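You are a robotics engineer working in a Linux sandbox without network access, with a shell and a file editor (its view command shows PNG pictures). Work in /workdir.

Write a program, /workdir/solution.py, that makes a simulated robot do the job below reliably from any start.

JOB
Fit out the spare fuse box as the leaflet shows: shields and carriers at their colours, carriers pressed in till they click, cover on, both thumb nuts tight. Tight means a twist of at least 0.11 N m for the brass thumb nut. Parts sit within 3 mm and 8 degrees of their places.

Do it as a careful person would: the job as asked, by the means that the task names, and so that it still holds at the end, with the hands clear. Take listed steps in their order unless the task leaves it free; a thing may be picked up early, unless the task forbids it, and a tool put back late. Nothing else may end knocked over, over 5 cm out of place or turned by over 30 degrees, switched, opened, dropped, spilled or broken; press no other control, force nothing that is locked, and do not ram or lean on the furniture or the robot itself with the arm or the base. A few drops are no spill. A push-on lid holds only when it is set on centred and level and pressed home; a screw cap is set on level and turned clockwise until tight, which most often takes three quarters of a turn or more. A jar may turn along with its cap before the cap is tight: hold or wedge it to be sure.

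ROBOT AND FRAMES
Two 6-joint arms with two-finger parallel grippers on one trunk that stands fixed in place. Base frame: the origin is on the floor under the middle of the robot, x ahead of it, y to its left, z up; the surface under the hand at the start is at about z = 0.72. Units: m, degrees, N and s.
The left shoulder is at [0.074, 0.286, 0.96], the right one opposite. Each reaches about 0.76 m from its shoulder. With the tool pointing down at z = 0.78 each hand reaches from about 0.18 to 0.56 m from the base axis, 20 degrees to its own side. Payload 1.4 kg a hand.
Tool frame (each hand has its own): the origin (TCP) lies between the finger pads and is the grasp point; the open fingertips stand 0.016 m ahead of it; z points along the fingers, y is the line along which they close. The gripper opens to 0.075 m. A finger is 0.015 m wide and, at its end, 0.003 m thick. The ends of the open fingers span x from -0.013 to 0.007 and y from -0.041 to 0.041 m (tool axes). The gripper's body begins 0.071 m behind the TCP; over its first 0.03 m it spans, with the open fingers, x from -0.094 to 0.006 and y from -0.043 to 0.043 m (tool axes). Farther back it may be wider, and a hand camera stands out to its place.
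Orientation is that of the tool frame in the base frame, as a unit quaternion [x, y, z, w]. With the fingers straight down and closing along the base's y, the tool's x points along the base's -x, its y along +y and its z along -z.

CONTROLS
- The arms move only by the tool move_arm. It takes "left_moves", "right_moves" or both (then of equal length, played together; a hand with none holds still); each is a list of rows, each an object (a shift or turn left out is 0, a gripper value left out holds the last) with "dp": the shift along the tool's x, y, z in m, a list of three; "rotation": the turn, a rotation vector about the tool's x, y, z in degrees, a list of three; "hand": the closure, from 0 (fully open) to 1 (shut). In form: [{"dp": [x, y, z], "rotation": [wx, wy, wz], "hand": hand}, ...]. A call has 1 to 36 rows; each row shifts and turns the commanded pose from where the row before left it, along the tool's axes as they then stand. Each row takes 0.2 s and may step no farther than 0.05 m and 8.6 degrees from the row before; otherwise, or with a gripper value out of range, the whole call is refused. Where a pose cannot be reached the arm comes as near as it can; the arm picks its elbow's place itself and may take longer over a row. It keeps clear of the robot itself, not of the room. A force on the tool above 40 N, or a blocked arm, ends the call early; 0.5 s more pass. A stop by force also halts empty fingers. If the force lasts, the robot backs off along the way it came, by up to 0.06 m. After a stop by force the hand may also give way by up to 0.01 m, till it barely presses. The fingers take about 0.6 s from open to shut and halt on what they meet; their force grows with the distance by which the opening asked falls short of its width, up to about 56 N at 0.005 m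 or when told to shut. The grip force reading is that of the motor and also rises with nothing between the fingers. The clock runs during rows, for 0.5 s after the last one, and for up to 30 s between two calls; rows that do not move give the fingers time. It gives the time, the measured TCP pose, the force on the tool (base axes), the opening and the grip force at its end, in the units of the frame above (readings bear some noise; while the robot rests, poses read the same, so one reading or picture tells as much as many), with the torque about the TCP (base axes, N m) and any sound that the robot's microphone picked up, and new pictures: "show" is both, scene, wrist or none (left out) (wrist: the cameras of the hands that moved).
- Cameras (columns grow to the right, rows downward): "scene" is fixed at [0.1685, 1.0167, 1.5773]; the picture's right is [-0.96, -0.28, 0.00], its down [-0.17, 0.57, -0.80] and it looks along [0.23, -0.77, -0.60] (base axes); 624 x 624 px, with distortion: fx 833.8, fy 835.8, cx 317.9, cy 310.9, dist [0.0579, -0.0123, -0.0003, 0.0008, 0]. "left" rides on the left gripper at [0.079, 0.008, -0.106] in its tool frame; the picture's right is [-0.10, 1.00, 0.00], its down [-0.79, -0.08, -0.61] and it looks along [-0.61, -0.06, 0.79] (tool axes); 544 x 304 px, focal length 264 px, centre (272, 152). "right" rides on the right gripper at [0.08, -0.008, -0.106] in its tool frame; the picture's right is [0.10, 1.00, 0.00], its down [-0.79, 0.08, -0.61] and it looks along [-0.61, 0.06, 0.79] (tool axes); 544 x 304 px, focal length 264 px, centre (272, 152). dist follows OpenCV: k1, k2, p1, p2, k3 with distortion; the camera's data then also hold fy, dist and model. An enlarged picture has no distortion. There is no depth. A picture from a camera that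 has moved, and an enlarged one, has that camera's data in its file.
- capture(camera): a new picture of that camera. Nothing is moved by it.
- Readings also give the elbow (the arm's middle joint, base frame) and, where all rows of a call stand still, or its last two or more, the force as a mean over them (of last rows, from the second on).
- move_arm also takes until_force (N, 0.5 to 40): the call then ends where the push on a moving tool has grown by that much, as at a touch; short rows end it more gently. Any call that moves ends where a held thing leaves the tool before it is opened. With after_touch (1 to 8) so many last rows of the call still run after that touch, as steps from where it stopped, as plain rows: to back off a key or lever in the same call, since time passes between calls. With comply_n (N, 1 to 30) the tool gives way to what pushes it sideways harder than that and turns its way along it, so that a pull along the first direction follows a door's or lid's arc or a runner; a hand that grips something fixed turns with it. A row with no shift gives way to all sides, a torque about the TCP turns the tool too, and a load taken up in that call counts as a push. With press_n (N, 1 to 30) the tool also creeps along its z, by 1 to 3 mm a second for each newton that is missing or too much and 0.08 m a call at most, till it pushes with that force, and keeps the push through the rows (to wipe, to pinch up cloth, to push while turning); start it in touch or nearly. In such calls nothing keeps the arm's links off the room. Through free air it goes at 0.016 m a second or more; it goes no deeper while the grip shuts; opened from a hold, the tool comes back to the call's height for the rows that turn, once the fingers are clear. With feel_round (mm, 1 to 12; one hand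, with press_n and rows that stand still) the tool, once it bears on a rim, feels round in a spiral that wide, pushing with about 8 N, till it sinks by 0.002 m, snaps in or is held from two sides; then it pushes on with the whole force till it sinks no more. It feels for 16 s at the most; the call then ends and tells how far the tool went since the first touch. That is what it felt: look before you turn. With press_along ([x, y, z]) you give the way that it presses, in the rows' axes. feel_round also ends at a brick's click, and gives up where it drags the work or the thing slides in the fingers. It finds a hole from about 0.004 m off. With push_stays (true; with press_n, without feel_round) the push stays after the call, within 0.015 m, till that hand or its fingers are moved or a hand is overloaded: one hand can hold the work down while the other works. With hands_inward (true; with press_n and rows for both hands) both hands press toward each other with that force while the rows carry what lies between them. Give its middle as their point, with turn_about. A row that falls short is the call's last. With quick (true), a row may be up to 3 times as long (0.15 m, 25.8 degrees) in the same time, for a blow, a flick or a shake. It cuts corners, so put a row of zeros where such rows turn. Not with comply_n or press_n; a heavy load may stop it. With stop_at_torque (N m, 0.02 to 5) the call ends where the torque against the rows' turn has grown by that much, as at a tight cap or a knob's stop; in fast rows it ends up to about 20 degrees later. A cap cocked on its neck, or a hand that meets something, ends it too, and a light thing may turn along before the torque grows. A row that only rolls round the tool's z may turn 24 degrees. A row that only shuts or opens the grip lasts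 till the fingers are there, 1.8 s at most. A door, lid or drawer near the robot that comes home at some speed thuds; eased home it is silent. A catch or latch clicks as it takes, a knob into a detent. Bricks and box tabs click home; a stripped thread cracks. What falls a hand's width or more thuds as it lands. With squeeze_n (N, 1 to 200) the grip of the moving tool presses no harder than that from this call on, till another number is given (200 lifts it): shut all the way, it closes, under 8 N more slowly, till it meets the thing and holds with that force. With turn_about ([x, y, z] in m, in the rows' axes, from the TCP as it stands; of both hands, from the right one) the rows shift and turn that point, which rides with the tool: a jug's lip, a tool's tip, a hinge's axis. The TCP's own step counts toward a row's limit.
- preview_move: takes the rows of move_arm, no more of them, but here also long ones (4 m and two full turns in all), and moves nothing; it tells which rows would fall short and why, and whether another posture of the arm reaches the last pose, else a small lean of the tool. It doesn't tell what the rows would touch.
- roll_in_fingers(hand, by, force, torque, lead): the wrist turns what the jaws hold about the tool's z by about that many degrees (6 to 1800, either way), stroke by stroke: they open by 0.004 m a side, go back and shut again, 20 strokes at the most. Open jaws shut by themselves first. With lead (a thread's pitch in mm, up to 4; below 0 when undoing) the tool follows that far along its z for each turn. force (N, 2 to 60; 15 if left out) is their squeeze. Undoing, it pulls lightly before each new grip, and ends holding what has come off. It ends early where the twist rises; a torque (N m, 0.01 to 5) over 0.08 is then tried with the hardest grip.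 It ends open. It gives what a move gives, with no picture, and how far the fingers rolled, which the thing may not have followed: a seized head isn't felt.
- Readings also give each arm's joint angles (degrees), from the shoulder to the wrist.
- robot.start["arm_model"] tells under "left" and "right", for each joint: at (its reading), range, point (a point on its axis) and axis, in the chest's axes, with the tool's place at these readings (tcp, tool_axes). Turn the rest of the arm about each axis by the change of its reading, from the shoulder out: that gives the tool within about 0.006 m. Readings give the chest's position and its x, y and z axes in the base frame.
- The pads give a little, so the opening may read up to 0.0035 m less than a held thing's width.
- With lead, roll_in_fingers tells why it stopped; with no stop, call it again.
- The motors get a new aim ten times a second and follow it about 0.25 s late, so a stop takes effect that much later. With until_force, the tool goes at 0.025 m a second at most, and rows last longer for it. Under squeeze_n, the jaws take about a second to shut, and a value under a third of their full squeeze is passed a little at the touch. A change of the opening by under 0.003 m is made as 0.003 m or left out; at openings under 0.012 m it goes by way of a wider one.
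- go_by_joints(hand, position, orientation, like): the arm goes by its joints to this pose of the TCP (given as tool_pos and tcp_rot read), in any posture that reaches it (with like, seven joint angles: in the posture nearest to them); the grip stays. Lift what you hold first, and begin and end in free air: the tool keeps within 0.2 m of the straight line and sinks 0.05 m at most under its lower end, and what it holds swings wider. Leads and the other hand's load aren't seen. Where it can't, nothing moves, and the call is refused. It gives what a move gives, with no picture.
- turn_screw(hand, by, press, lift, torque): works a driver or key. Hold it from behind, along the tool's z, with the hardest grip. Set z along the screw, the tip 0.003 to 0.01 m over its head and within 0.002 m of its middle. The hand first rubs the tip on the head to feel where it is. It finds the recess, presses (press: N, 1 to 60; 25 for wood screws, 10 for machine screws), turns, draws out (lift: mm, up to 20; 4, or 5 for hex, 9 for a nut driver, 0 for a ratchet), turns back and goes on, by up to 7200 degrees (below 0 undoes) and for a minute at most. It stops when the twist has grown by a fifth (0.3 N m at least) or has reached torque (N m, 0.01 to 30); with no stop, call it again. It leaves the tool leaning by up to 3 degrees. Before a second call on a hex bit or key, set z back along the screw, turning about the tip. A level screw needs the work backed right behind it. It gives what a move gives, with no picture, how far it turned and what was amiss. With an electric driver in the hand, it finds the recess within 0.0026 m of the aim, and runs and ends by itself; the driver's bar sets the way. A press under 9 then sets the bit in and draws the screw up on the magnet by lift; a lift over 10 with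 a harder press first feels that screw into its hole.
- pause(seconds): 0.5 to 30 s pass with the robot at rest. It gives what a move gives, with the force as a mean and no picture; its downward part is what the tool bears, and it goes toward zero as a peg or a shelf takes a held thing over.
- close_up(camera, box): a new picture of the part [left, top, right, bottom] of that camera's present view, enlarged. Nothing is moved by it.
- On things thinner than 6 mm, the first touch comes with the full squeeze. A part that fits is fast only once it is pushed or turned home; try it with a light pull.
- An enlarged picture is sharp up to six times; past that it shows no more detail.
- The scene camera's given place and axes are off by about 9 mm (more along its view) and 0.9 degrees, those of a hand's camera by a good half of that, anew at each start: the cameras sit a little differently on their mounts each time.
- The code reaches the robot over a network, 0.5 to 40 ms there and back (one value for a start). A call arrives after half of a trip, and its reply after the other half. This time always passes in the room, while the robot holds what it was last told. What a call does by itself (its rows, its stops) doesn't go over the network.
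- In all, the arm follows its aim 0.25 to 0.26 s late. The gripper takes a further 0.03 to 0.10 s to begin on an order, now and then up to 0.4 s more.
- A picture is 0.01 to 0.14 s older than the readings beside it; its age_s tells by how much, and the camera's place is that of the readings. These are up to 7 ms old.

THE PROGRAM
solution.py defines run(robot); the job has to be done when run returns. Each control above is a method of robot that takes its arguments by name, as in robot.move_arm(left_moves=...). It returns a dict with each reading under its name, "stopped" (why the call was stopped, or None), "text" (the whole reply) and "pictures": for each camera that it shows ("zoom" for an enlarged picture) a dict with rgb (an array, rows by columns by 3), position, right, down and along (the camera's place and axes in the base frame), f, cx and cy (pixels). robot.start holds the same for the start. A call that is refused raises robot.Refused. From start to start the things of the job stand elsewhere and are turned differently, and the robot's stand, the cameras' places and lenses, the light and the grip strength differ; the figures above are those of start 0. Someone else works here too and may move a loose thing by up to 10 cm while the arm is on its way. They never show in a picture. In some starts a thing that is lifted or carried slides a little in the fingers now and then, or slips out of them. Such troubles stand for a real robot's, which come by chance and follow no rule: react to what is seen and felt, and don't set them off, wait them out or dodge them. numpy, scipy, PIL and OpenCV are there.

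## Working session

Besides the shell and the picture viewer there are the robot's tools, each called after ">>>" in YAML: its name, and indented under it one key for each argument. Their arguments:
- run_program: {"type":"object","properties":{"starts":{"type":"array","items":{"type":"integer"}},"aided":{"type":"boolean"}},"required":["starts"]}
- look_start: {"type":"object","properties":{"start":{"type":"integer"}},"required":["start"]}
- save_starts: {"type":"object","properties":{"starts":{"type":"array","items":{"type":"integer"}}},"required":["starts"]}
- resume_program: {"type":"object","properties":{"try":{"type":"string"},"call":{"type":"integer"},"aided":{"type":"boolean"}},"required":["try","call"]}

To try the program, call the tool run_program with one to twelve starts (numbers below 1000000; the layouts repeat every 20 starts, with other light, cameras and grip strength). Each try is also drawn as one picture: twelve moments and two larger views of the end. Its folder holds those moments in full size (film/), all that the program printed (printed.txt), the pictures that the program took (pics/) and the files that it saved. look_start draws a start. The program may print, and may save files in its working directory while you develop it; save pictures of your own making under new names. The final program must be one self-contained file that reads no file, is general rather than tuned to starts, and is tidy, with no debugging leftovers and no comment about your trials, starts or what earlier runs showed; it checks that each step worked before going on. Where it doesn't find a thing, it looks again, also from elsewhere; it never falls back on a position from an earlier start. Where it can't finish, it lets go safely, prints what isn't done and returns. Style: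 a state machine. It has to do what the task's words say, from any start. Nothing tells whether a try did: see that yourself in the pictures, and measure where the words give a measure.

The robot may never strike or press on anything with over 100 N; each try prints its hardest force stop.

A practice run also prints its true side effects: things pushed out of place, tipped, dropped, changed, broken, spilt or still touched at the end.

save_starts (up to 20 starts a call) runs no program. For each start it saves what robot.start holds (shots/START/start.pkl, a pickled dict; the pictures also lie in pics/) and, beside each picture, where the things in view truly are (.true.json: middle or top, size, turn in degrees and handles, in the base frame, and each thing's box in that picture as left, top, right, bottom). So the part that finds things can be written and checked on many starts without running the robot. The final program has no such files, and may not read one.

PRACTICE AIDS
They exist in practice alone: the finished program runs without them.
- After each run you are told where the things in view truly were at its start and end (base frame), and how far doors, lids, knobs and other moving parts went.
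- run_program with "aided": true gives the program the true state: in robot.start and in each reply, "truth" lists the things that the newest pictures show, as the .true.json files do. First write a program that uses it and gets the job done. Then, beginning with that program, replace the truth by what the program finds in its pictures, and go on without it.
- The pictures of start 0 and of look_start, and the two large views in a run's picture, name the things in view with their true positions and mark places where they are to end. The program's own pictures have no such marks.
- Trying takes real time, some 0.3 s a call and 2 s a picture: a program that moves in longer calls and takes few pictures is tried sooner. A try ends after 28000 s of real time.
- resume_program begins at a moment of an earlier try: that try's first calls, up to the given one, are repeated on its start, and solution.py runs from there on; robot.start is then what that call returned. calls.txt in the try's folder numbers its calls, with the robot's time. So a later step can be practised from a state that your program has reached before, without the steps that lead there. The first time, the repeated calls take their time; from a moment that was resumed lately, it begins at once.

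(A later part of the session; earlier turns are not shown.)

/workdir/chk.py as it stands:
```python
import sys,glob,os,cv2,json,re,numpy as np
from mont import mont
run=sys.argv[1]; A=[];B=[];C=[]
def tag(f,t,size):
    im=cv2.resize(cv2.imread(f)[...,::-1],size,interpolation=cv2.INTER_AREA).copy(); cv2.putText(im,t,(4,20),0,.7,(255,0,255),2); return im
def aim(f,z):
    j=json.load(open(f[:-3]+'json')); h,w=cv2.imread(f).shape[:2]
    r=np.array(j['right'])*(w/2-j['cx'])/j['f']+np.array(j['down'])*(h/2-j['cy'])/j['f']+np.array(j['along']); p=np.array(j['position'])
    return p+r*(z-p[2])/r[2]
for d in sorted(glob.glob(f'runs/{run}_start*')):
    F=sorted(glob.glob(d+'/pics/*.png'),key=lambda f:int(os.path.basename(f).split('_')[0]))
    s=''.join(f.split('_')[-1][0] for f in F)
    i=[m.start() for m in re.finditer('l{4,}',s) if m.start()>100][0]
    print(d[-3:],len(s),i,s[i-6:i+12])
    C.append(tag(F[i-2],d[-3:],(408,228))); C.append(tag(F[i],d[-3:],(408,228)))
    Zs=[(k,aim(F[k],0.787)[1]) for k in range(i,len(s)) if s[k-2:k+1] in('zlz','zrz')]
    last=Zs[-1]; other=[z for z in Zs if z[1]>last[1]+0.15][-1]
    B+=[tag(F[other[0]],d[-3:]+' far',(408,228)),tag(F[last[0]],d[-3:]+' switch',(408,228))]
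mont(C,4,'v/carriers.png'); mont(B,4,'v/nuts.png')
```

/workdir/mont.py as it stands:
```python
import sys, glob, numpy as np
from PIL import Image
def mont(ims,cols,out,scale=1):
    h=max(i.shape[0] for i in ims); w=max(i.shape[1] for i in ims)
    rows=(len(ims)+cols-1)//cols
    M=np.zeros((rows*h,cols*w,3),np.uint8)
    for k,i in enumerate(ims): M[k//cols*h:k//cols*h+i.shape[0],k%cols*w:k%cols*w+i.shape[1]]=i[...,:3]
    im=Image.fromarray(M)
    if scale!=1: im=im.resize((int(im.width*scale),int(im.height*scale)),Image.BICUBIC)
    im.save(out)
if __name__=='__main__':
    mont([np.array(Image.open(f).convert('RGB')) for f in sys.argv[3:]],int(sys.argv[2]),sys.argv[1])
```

>>> run_program:
  starts: [602,603,605,607,609,610,611,612,613,616,617,619]

```text
start 602: the program ran to its end; ended at 1220 s after 807 calls; force stops 0; side effects: none; picture: runs/066_start602/film.png
truly, at the start (base frame, m): six-way fuse base middle [0.456, 0.014, 0.755], turned -85.0 degrees; green fuse shield middle [0.481, 0.337, 0.73], turned 57.0 degrees; red fuse shield middle [0.385, 0.405, 0.73], turned -94.0 degrees; yellow fuse shield middle [0.462, 0.26, 0.73], turned -94.0 degrees; blue fuse shield middle [0.376, 0.266, 0.73], turned -94.0 degrees; white fuse shield middle [0.471, 0.4, 0.73], turned -94.0 degrees; white fuse shield middle [0.381, 0.335, 0.73], turned -94.0 degrees; fuse cover middle [0.56, 0.324, 0.75], turned -94.0 degrees; green fuse carrier middle [0.396, -0.355, 0.745], turned -90.0 degrees; red fuse carrier middle [0.482, -0.215, 0.745], turned -90.0 degrees; yellow fuse carrier middle [0.396, -0.215, 0.745], turned -90.0 degrees; blue fuse carrier middle [0.482, -0.285, 0.745], turned -90.0 degrees; white fuse carrier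 middle [0.396, -0.285, 0.745], turned -90.0 degrees; white fuse carrier middle [0.482, -0.355, 0.745], turned -90.0 degrees; brass thumb nut middle [0.55, -0.248, 0.73], turned 46.0 degrees; brass thumb nut middle [0.568, -0.302, 0.73], turned -123.0 degrees
truly, at the end (base frame, m): six-way fuse base middle [0.456, 0.015, 0.755], turned -85.0 degrees; fuse cover middle [0.455, 0.04, 0.766], turned -85.0 degrees; brass thumb nut middle [0.446, 0.145, 0.787], turned 48.0 degrees; brass thumb nut middle [0.463, -0.066, 0.787], turned -112.0 degrees; fuse carrier tray middle [0.489, -0.285, 0.731], turned -90.0 degrees; fuse shield tray middle [0.472, 0.329, 0.728], turned -94.0 degrees

start 603: the program ran to its end; ended at 1182 s after 790 calls; force stops 0; side effects: none; picture: runs/066_start603/film.png
truly, at the start (base frame, m): six-way fuse base middle [0.448, 0.018, 0.755], turned -79.0 degrees; green fuse shield middle [0.459, 0.331, 0.73], turned -93.0 degrees; red fuse shield middle [0.378, 0.406, 0.73], turned -93.0 degrees; yellow fuse shield middle [0.455, 0.261, 0.73], turned -93.0 degrees; blue fuse shield middle [0.369, 0.266, 0.73], turned -93.0 degrees; white fuse shield middle [0.463, 0.401, 0.73], turned -93.0 degrees; white fuse shield middle [0.373, 0.336, 0.73], turned -93.0 degrees; fuse cover middle [0.553, 0.325, 0.75], turned -93.0 degrees; green fuse carrier middle [0.396, -0.355, 0.745], turned -90.0 degrees; red fuse carrier middle [0.482, -0.215, 0.745], turned -90.0 degrees; yellow fuse carrier middle [0.396, -0.215, 0.745], turned -90.0 degrees; blue fuse carrier middle [0.482, -0.285, 0.745], turned -90.0 degrees; white fuse carrier middle [0.396, -0.285, 0.745], turned -90.0 degrees; white fuse carrier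 middle [0.482, -0.355, 0.745], turned -90.0 degrees; brass thumb nut middle [0.574, -0.216, 0.73], turned 23.0 degrees; brass thumb nut middle [0.568, -0.325, 0.73], turned -90.0 degrees
truly, at the end (base frame, m): six-way fuse base middle [0.449, 0.018, 0.755], turned -79.0 degrees; fuse cover middle [0.445, 0.042, 0.766], turned -79.0 degrees; brass thumb nut middle [0.465, -0.062, 0.787], turned 21.0 degrees; brass thumb nut middle [0.424, 0.146, 0.787], turned -157.0 degrees; fuse shield tray middle [0.465, 0.331, 0.728], turned -93.0 degrees; fuse carrier tray middle [0.488, -0.285, 0.731], turned -90.0 degrees

start 605: the program ran to its end; ended at 1259 s after 836 calls; force stops 0; side effects: none; picture: runs/066_start605/film.png
truly, at the start (base frame, m): six-way fuse base middle [0.447, 0.013, 0.755], turned -74.0 degrees; green fuse shield middle [0.509, 0.365, 0.73], turned 97.0 degrees; red fuse shield middle [0.408, 0.416, 0.73], turned -94.0 degrees; yellow fuse shield middle [0.483, 0.27, 0.73], turned -94.0 degrees; blue fuse shield middle [0.398, 0.276, 0.73], turned -94.0 degrees; white fuse shield middle [0.494, 0.41, 0.73], turned -94.0 degrees; white fuse shield middle [0.403, 0.346, 0.73], turned -94.0 degrees; fuse cover middle [0.582, 0.333, 0.75], turned -94.0 degrees; green fuse carrier middle [0.396, -0.355, 0.745], turned -90.0 degrees; red fuse carrier middle [0.482, -0.215, 0.745], turned -90.0 degrees; yellow fuse carrier middle [0.396, -0.215, 0.745], turned -90.0 degrees; blue fuse carrier middle [0.482, -0.285, 0.745], turned -90.0 degrees; white fuse carrier middle [0.396, -0.285, 0.745], turned -90.0 degrees; white fuse carrier middle [0.482, -0.355, 0.745], turned -90.0 degrees; brass thumb nut middle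 [0.568, -0.245, 0.73], turned -90.0 degrees; brass thumb nut middle [0.568, -0.325, 0.73], turned -90.0 degrees
truly, at the end (base frame, m): six-way fuse base middle [0.448, 0.013, 0.755], turned -74.0 degrees; fuse cover middle [0.442, 0.037, 0.766], turned -74.0 degrees; brass thumb nut middle [0.471, -0.065, 0.787], turned -135.0 degrees; brass thumb nut middle [0.412, 0.139, 0.787], turned -102.0 degrees; fuse shield tray middle [0.495, 0.339, 0.728], turned -94.0 degrees; fuse carrier tray middle [0.488, -0.285, 0.731], turned -90.0 degrees
check: the white shield in way 1 does not sit well

start 607: the program ran to its end; ended at 1447 s after 954 calls; force stops 0; side effects: none; picture: runs/066_start607/film.png
truly, at the start (base frame, m): six-way fuse base middle [0.499, 0.064, 0.755], turned -101.0 degrees; green fuse shield middle [0.549, 0.373, 0.73], turned 12.0 degrees; red fuse shield middle [0.431, 0.441, 0.73], turned -84.0 degrees; yellow fuse shield middle [0.532, 0.312, 0.73], turned -84.0 degrees; blue fuse shield middle [0.447, 0.302, 0.73], turned -84.0 degrees; white fuse shield middle [0.517, 0.451, 0.73], turned -84.0 degrees; white fuse shield middle [0.439, 0.372, 0.73], turned -84.0 degrees; fuse cover middle [0.618, 0.391, 0.75], turned -84.0 degrees; green fuse carrier middle [0.446, -0.305, 0.745], turned -90.0 degrees; red fuse carrier middle [0.532, -0.165, 0.745], turned -90.0 degrees; yellow fuse carrier middle [0.446, -0.165, 0.745], turned -90.0 degrees; blue fuse carrier middle [0.532, -0.235, 0.745], turned -90.0 degrees; white fuse carrier middle [0.446, -0.235, 0.745], turned -90.0 degrees; white fuse carrier middle [0.532, -0.305, 0.745], turned -90.0 degrees; brass thumb nut middle [0.618, -0.195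, 0.73], turned -90.0 degrees; brass thumb nut middle [0.618, -0.275, 0.73], turned -90.0 degrees
truly, at the end (base frame, m): six-way fuse base middle [0.499, 0.064, 0.755], turned -101.0 degrees; fuse cover middle [0.504, 0.088, 0.766], turned -101.0 degrees; brass thumb nut middle [0.484, -0.016, 0.787], turned -55.0 degrees; brass thumb nut middle [0.524, 0.193, 0.787], turned -43.0 degrees; fuse shield tray middle [0.531, 0.382, 0.728], turned -84.0 degrees; fuse carrier tray middle [0.538, -0.235, 0.731], turned -90.0 degrees
fit: stopped in row 18 (left hand): the held thing left the tool; the commanded pose is now the measured one
the red shield has slipped out of the fingers

start 609: the program ran to its end; ended at 1267 s after 855 calls; force stops 0; side effects: none; picture: runs/066_start609/film.png
truly, at the start (base frame, m): six-way fuse base middle [0.446, 0.061, 0.755], turned -78.0 degrees; green fuse shield middle [0.481, 0.387, 0.73], turned -91.0 degrees; red fuse shield middle [0.396, 0.459, 0.73], turned -91.0 degrees; yellow fuse shield middle [0.479, 0.317, 0.73], turned -91.0 degrees; blue fuse shield middle [0.393, 0.319, 0.73], turned -91.0 degrees; white fuse shield middle [0.482, 0.457, 0.73], turned -91.0 degrees; white fuse shield middle [0.395, 0.389, 0.73], turned -91.0 degrees; fuse cover middle [0.575, 0.385, 0.75], turned -91.0 degrees; green fuse carrier middle [0.396, -0.305, 0.745], turned -90.0 degrees; red fuse carrier middle [0.482, -0.165, 0.745], turned -90.0 degrees; yellow fuse carrier middle [0.396, -0.165, 0.745], turned -90.0 degrees; blue fuse carrier middle [0.482, -0.235, 0.745], turned -90.0 degrees; white fuse carrier middle [0.396, -0.235, 0.745], turned -90.0 degrees; white fuse carrier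 middle [0.482, -0.305, 0.745], turned -90.0 degrees; brass thumb nut middle [0.568, -0.195, 0.73], turned -90.0 degrees; brass thumb nut middle [0.568, -0.275, 0.73], turned -90.0 degrees
truly, at the end (base frame, m): six-way fuse base middle [0.445, 0.061, 0.755], turned -79.0 degrees; fuse cover middle [0.441, 0.085, 0.766], turned -79.0 degrees; brass thumb nut middle [0.419, 0.189, 0.787], turned -81.0 degrees; brass thumb nut middle [0.461, -0.019, 0.787], turned -83.0 degrees; fuse shield tray middle [0.487, 0.387, 0.728], turned -91.0 degrees; fuse carrier tray middle [0.488, -0.235, 0.731], turned -90.0 degrees

start 610: the program ran to its end; ended at 1355 s after 874 calls; force stops 0; side effects: none; picture: runs/066_start610/film.png
truly, at the start (base frame, m): six-way fuse base middle [0.49, -0.031, 0.755], turned -87.0 degrees; green fuse shield middle [0.451, 0.281, 0.73], turned -176.0 degrees; red fuse shield middle [0.387, 0.352, 0.73], turned -88.0 degrees; yellow fuse shield middle [0.478, 0.215, 0.73], turned -88.0 degrees; blue fuse shield middle [0.392, 0.212, 0.73], turned -88.0 degrees; white fuse shield middle [0.473, 0.355, 0.73], turned -88.0 degrees; white fuse shield middle [0.389, 0.282, 0.73], turned -88.0 degrees; fuse cover middle [0.569, 0.289, 0.75], turned -88.0 degrees; green fuse carrier middle [0.396, -0.405, 0.745], turned -90.0 degrees; red fuse carrier middle [0.482, -0.265, 0.745], turned -90.0 degrees; yellow fuse carrier middle [0.396, -0.265, 0.745], turned -90.0 degrees; blue fuse carrier middle [0.533, -0.313, 0.734], turned -171.0 degrees; white fuse carrier middle [0.396, -0.335, 0.745], turned -90.0 degrees; white fuse carrier middle [0.482, -0.405, 0.745], turned -90.0 degrees; brass thumb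 nut middle [0.573, -0.266, 0.73], turned 0.0 degrees; brass thumb nut middle [0.568, -0.375, 0.73], turned -90.0 degrees
truly, at the end (base frame, m): six-way fuse base middle [0.49, -0.031, 0.755], turned -87.0 degrees; fuse cover middle [0.489, -0.007, 0.766], turned -87.0 degrees; brass thumb nut middle [0.483, 0.1, 0.787], turned 18.0 degrees; brass thumb nut middle [0.494, -0.112, 0.787], turned -87.0 degrees; fuse carrier tray middle [0.488, -0.335, 0.731], turned -90.0 degrees; fuse shield tray middle [0.481, 0.285, 0.728], turned -88.0 degrees
pick: stopped in row 8 (left hand): the held thing left the tool; the commanded pose is now the measured one
the brass nut has slipped out of the fingers

start 611: the program ran to its end; ended at 1406 s after 920 calls; force stops 0; side effects: none; picture: runs/066_start611/film.png
truly, at the start (base frame, m): six-way fuse base middle [0.505, 0.074, 0.755], turned -98.0 degrees; green fuse shield middle [0.505, 0.4, 0.73], turned 154.0 degrees; red fuse shield middle [0.448, 0.456, 0.73], turned -91.0 degrees; yellow fuse shield middle [0.531, 0.314, 0.73], turned -91.0 degrees; blue fuse shield middle [0.445, 0.316, 0.73], turned -91.0 degrees; white fuse shield middle [0.534, 0.454, 0.73], turned -91.0 degrees; white fuse shield middle [0.446, 0.386, 0.73], turned -91.0 degrees; fuse cover middle [0.626, 0.382, 0.75], turned -91.0 degrees; green fuse carrier middle [0.452, -0.313, 0.745], turned -86.0 degrees; red fuse carrier middle [0.529, -0.168, 0.745], turned -86.0 degrees; yellow fuse carrier middle [0.443, -0.173, 0.745], turned -86.0 degrees; blue fuse carrier middle [0.534, -0.238, 0.745], turned -86.0 degrees; white fuse carrier middle [0.448, -0.243, 0.745], turned -86.0 degrees; white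 fuse carrier middle [0.538, -0.308, 0.745], turned -86.0 degrees; brass thumb nut middle [0.578, -0.164, 0.73], turned 6.0 degrees; brass thumb nut middle [0.622, -0.272, 0.73], turned -86.0 degrees
truly, at the end (base frame, m): six-way fuse base middle [0.506, 0.074, 0.755], turned -98.0 degrees; fuse cover middle [0.51, 0.098, 0.766], turned -98.0 degrees; brass thumb nut middle [0.495, -0.006, 0.787], turned 36.0 degrees; brass thumb nut middle [0.525, 0.204, 0.787], turned -65.0 degrees; fuse shield tray middle [0.538, 0.384, 0.728], turned -91.0 degrees; fuse carrier tray middle [0.541, -0.237, 0.731], turned -86.0 degrees
check: the white shield in way 1 does not sit well

start 612: the program ran to its end; ended at 1308 s after 869 calls; force stops 0; side effects: none; picture: runs/066_start612/film.png
truly, at the start (base frame, m): six-way fuse base middle [0.479, 0.119, 0.755], turned -88.0 degrees; green fuse shield middle [0.465, 0.425, 0.73], turned -89.0 degrees; red fuse shield middle [0.378, 0.493, 0.73], turned -89.0 degrees; yellow fuse shield middle [0.467, 0.355, 0.73], turned -89.0 degrees; blue fuse shield middle [0.381, 0.353, 0.73], turned -89.0 degrees; white fuse shield middle [0.464, 0.495, 0.73], turned -89.0 degrees; white fuse shield middle [0.379, 0.423, 0.73], turned -89.0 degrees; fuse cover middle [0.559, 0.426, 0.75], turned -89.0 degrees; green fuse carrier middle [0.4, -0.25, 0.745], turned -88.0 degrees; red fuse carrier middle [0.482, -0.107, 0.745], turned -88.0 degrees; yellow fuse carrier middle [0.396, -0.11, 0.745], turned -88.0 degrees; blue fuse carrier middle [0.513, -0.186, 0.745], turned -83.0 degrees; white fuse carrier middle [0.398, -0.18, 0.745], turned -88.0 degrees; white fuse carrier middle [0.486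, -0.247, 0.745], turned -88.0 degrees; brass thumb nut middle [0.569, -0.134, 0.73], turned -88.0 degrees; brass thumb nut middle [0.571, -0.214, 0.73], turned -88.0 degrees
truly, at the end (base frame, m): six-way fuse base middle [0.479, 0.12, 0.755], turned -89.0 degrees; fuse cover middle [0.479, 0.144, 0.766], turned -89.0 degrees; brass thumb nut middle [0.481, 0.039, 0.787], turned -91.0 degrees; fuse shield tray middle [0.471, 0.425, 0.728], turned -89.0 degrees; fuse carrier tray middle [0.49, -0.177, 0.731], turned -88.0 degrees

start 613: the program ran to its end; ended at 1661 s after 1108 calls; force stops 0; side effects: none; picture: runs/066_start613/film.png
truly, at the start (base frame, m): six-way fuse base middle [0.482, 0.12, 0.755], turned -88.0 degrees; green fuse shield middle [0.501, 0.41, 0.73], turned -62.0 degrees; red fuse shield middle [0.406, 0.49, 0.73], turned -89.0 degrees; yellow fuse shield middle [0.495, 0.351, 0.73], turned -89.0 degrees; blue fuse shield middle [0.409, 0.35, 0.73], turned -89.0 degrees; white fuse shield middle [0.492, 0.491, 0.73], turned -89.0 degrees; white fuse shield middle [0.408, 0.42, 0.73], turned -89.0 degrees; fuse cover middle [0.588, 0.423, 0.75], turned -89.0 degrees; green fuse carrier middle [0.396, -0.255, 0.745], turned -90.0 degrees; red fuse carrier middle [0.482, -0.115, 0.745], turned -90.0 degrees; yellow fuse carrier middle [0.396, -0.115, 0.745], turned -90.0 degrees; blue fuse carrier middle [0.528, -0.184, 0.734], turned 179.0 degrees; white fuse carrier middle [0.396, -0.185, 0.745], turned -90.0 degrees; white fuse carrier middle [0.482, -0.255, 0.745], turned -90.0 degrees; brass thumb nut middle [0.545, -0.122, 0.73], turned -81.0 degrees; brass thumb nut middle [0.568, -0.225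, 0.73], turned -90.0 degrees
truly, at the end (base frame, m): six-way fuse base middle [0.482, 0.121, 0.755], turned -88.0 degrees; fuse cover middle [0.482, 0.146, 0.766], turned -88.0 degrees; brass thumb nut middle [0.478, 0.252, 0.787], turned -33.0 degrees; brass thumb nut middle [0.485, 0.04, 0.787], turned -115.0 degrees; fuse shield tray middle [0.5, 0.422, 0.728], turned -89.0 degrees; fuse carrier tray middle [0.49, -0.185, 0.731], turned -90.0 degrees
fit: stopped in row 6 (left hand): the held thing left the tool; the commanded pose is now the measured one
the green shield has slipped out of the fingers
fit: the white carrier does not go into its shield

start 616: the program ran to its end; ended at 1288 s after 830 calls; force stops 0; side effects: none; picture: runs/066_start616/film.png
truly, at the start (base frame, m): six-way fuse base middle [0.469, 0.002, 0.755], turned -91.0 degrees; green fuse shield middle [0.482, 0.323, 0.73], turned -93.0 degrees; red fuse shield middle [0.399, 0.397, 0.73], turned -93.0 degrees; yellow fuse shield middle [0.478, 0.253, 0.73], turned -93.0 degrees; blue fuse shield middle [0.392, 0.258, 0.73], turned -93.0 degrees; white fuse shield middle [0.485, 0.393, 0.73], turned -93.0 degrees; white fuse shield middle [0.396, 0.327, 0.73], turned -93.0 degrees; fuse cover middle [0.575, 0.319, 0.75], turned -93.0 degrees; green fuse carrier middle [0.396, -0.355, 0.745], turned -90.0 degrees; red fuse carrier middle [0.482, -0.215, 0.745], turned -90.0 degrees; yellow fuse carrier middle [0.396, -0.215, 0.745], turned -90.0 degrees; blue fuse carrier middle [0.482, -0.285, 0.745], turned -90.0 degrees; white fuse carrier middle [0.396, -0.285, 0.745], turned -90.0 degrees; white fuse carrier middle [0.482, -0.355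, 0.745], turned -90.0 degrees; brass thumb nut middle [0.568, -0.245, 0.73], turned -90.0 degrees; brass thumb nut middle [0.568, -0.325, 0.73], turned -90.0 degrees
truly, at the end (base frame, m): six-way fuse base middle [0.469, 0.001, 0.755], turned -91.0 degrees; fuse cover middle [0.47, 0.026, 0.766], turned -92.0 degrees; brass thumb nut middle [0.472, 0.132, 0.787], turned -83.0 degrees; brass thumb nut middle [0.468, -0.08, 0.787], turned -112.0 degrees; fuse carrier tray middle [0.488, -0.285, 0.731], turned -90.0 degrees; fuse shield tray middle [0.488, 0.323, 0.728], turned -93.0 degrees

start 617: the program ran to its end; ended at 1163 s after 779 calls; force stops 0; side effects: none; picture: runs/066_start617/film.png
truly, at the start (base frame, m): six-way fuse base middle [0.47, 0.007, 0.755], turned -95.0 degrees; green fuse shield middle [0.487, 0.349, 0.73], turned -60.0 degrees; red fuse shield middle [0.411, 0.409, 0.73], turned -93.0 degrees; yellow fuse shield middle [0.49, 0.265, 0.73], turned -93.0 degrees; blue fuse shield middle [0.404, 0.269, 0.73], turned -93.0 degrees; white fuse shield middle [0.497, 0.404, 0.73], turned -93.0 degrees; white fuse shield middle [0.408, 0.339, 0.73], turned -93.0 degrees; fuse cover middle [0.587, 0.33, 0.75], turned -93.0 degrees; green fuse carrier middle [0.396, -0.355, 0.745], turned -90.0 degrees; red fuse carrier middle [0.482, -0.215, 0.745], turned -90.0 degrees; yellow fuse carrier middle [0.396, -0.215, 0.745], turned -90.0 degrees; blue fuse carrier middle [0.482, -0.285, 0.745], turned -90.0 degrees; white fuse carrier middle [0.396, -0.285, 0.745], turned -90.0 degrees; white fuse carrier middle [0.482, -0.355, 0.745], turned -90.0 degrees; brass thumb nut middle [0.562, -0.221,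 0.73], turned 167.0 degrees; brass thumb nut middle [0.568, -0.325, 0.73], turned -90.0 degrees
truly, at the end (base frame, m): six-way fuse base middle [0.471, 0.007, 0.755], turned -95.0 degrees; fuse cover middle [0.474, 0.031, 0.766], turned -95.0 degrees; brass thumb nut middle [0.482, 0.137, 0.787], turned 176.0 degrees; brass thumb nut middle [0.465, -0.074, 0.787], turned -96.0 degrees; fuse shield tray middle [0.499, 0.334, 0.728], turned -93.0 degrees; fuse carrier tray middle [0.488, -0.285, 0.731], turned -90.0 degrees

start 619: the program ran to its end; ended at 1212 s after 826 calls; force stops 0; side effects: none; picture: runs/066_start619/film.png
truly, at the start (base frame, m): six-way fuse base middle [0.473, 0.006, 0.755], turned -87.0 degrees; green fuse shield middle [0.472, 0.328, 0.73], turned -92.0 degrees; red fuse shield middle [0.388, 0.4, 0.73], turned -92.0 degrees; yellow fuse shield middle [0.469, 0.258, 0.73], turned -92.0 degrees; blue fuse shield middle [0.384, 0.261, 0.73], turned -92.0 degrees; white fuse shield middle [0.474, 0.398, 0.73], turned -92.0 degrees; white fuse shield middle [0.386, 0.33, 0.73], turned -92.0 degrees; fuse cover middle [0.566, 0.324, 0.75], turned -92.0 degrees; green fuse carrier middle [0.396, -0.355, 0.745], turned -90.0 degrees; red fuse carrier middle [0.482, -0.215, 0.745], turned -90.0 degrees; yellow fuse carrier middle [0.396, -0.215, 0.745], turned -90.0 degrees; blue fuse carrier middle [0.482, -0.285, 0.745], turned -90.0 degrees; white fuse carrier middle [0.396, -0.285, 0.745], turned -90.0 degrees; white fuse carrier middle [0.482, -0.355, 0.745], turned -90.0 degrees; brass thumb nut middle [0.559, -0.239, 0.73], turned 87.0 degrees; brass thumb nut middle [0.568, -0.325, 0.73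], turned -90.0 degrees
truly, at the end (base frame, m): six-way fuse base middle [0.475, 0.007, 0.755], turned -87.0 degrees; fuse cover middle [0.474, 0.032, 0.766], turned -87.0 degrees; brass thumb nut middle [0.478, -0.074, 0.787], turned 81.0 degrees; brass thumb nut middle [0.469, 0.137, 0.787], turned -77.0 degrees; fuse carrier tray middle [0.488, -0.285, 0.731], turned -90.0 degrees; fuse shield tray middle [0.478, 0.327, 0.728], turned -92.0 degrees
check: the white shield in way 1 does not sit well
```

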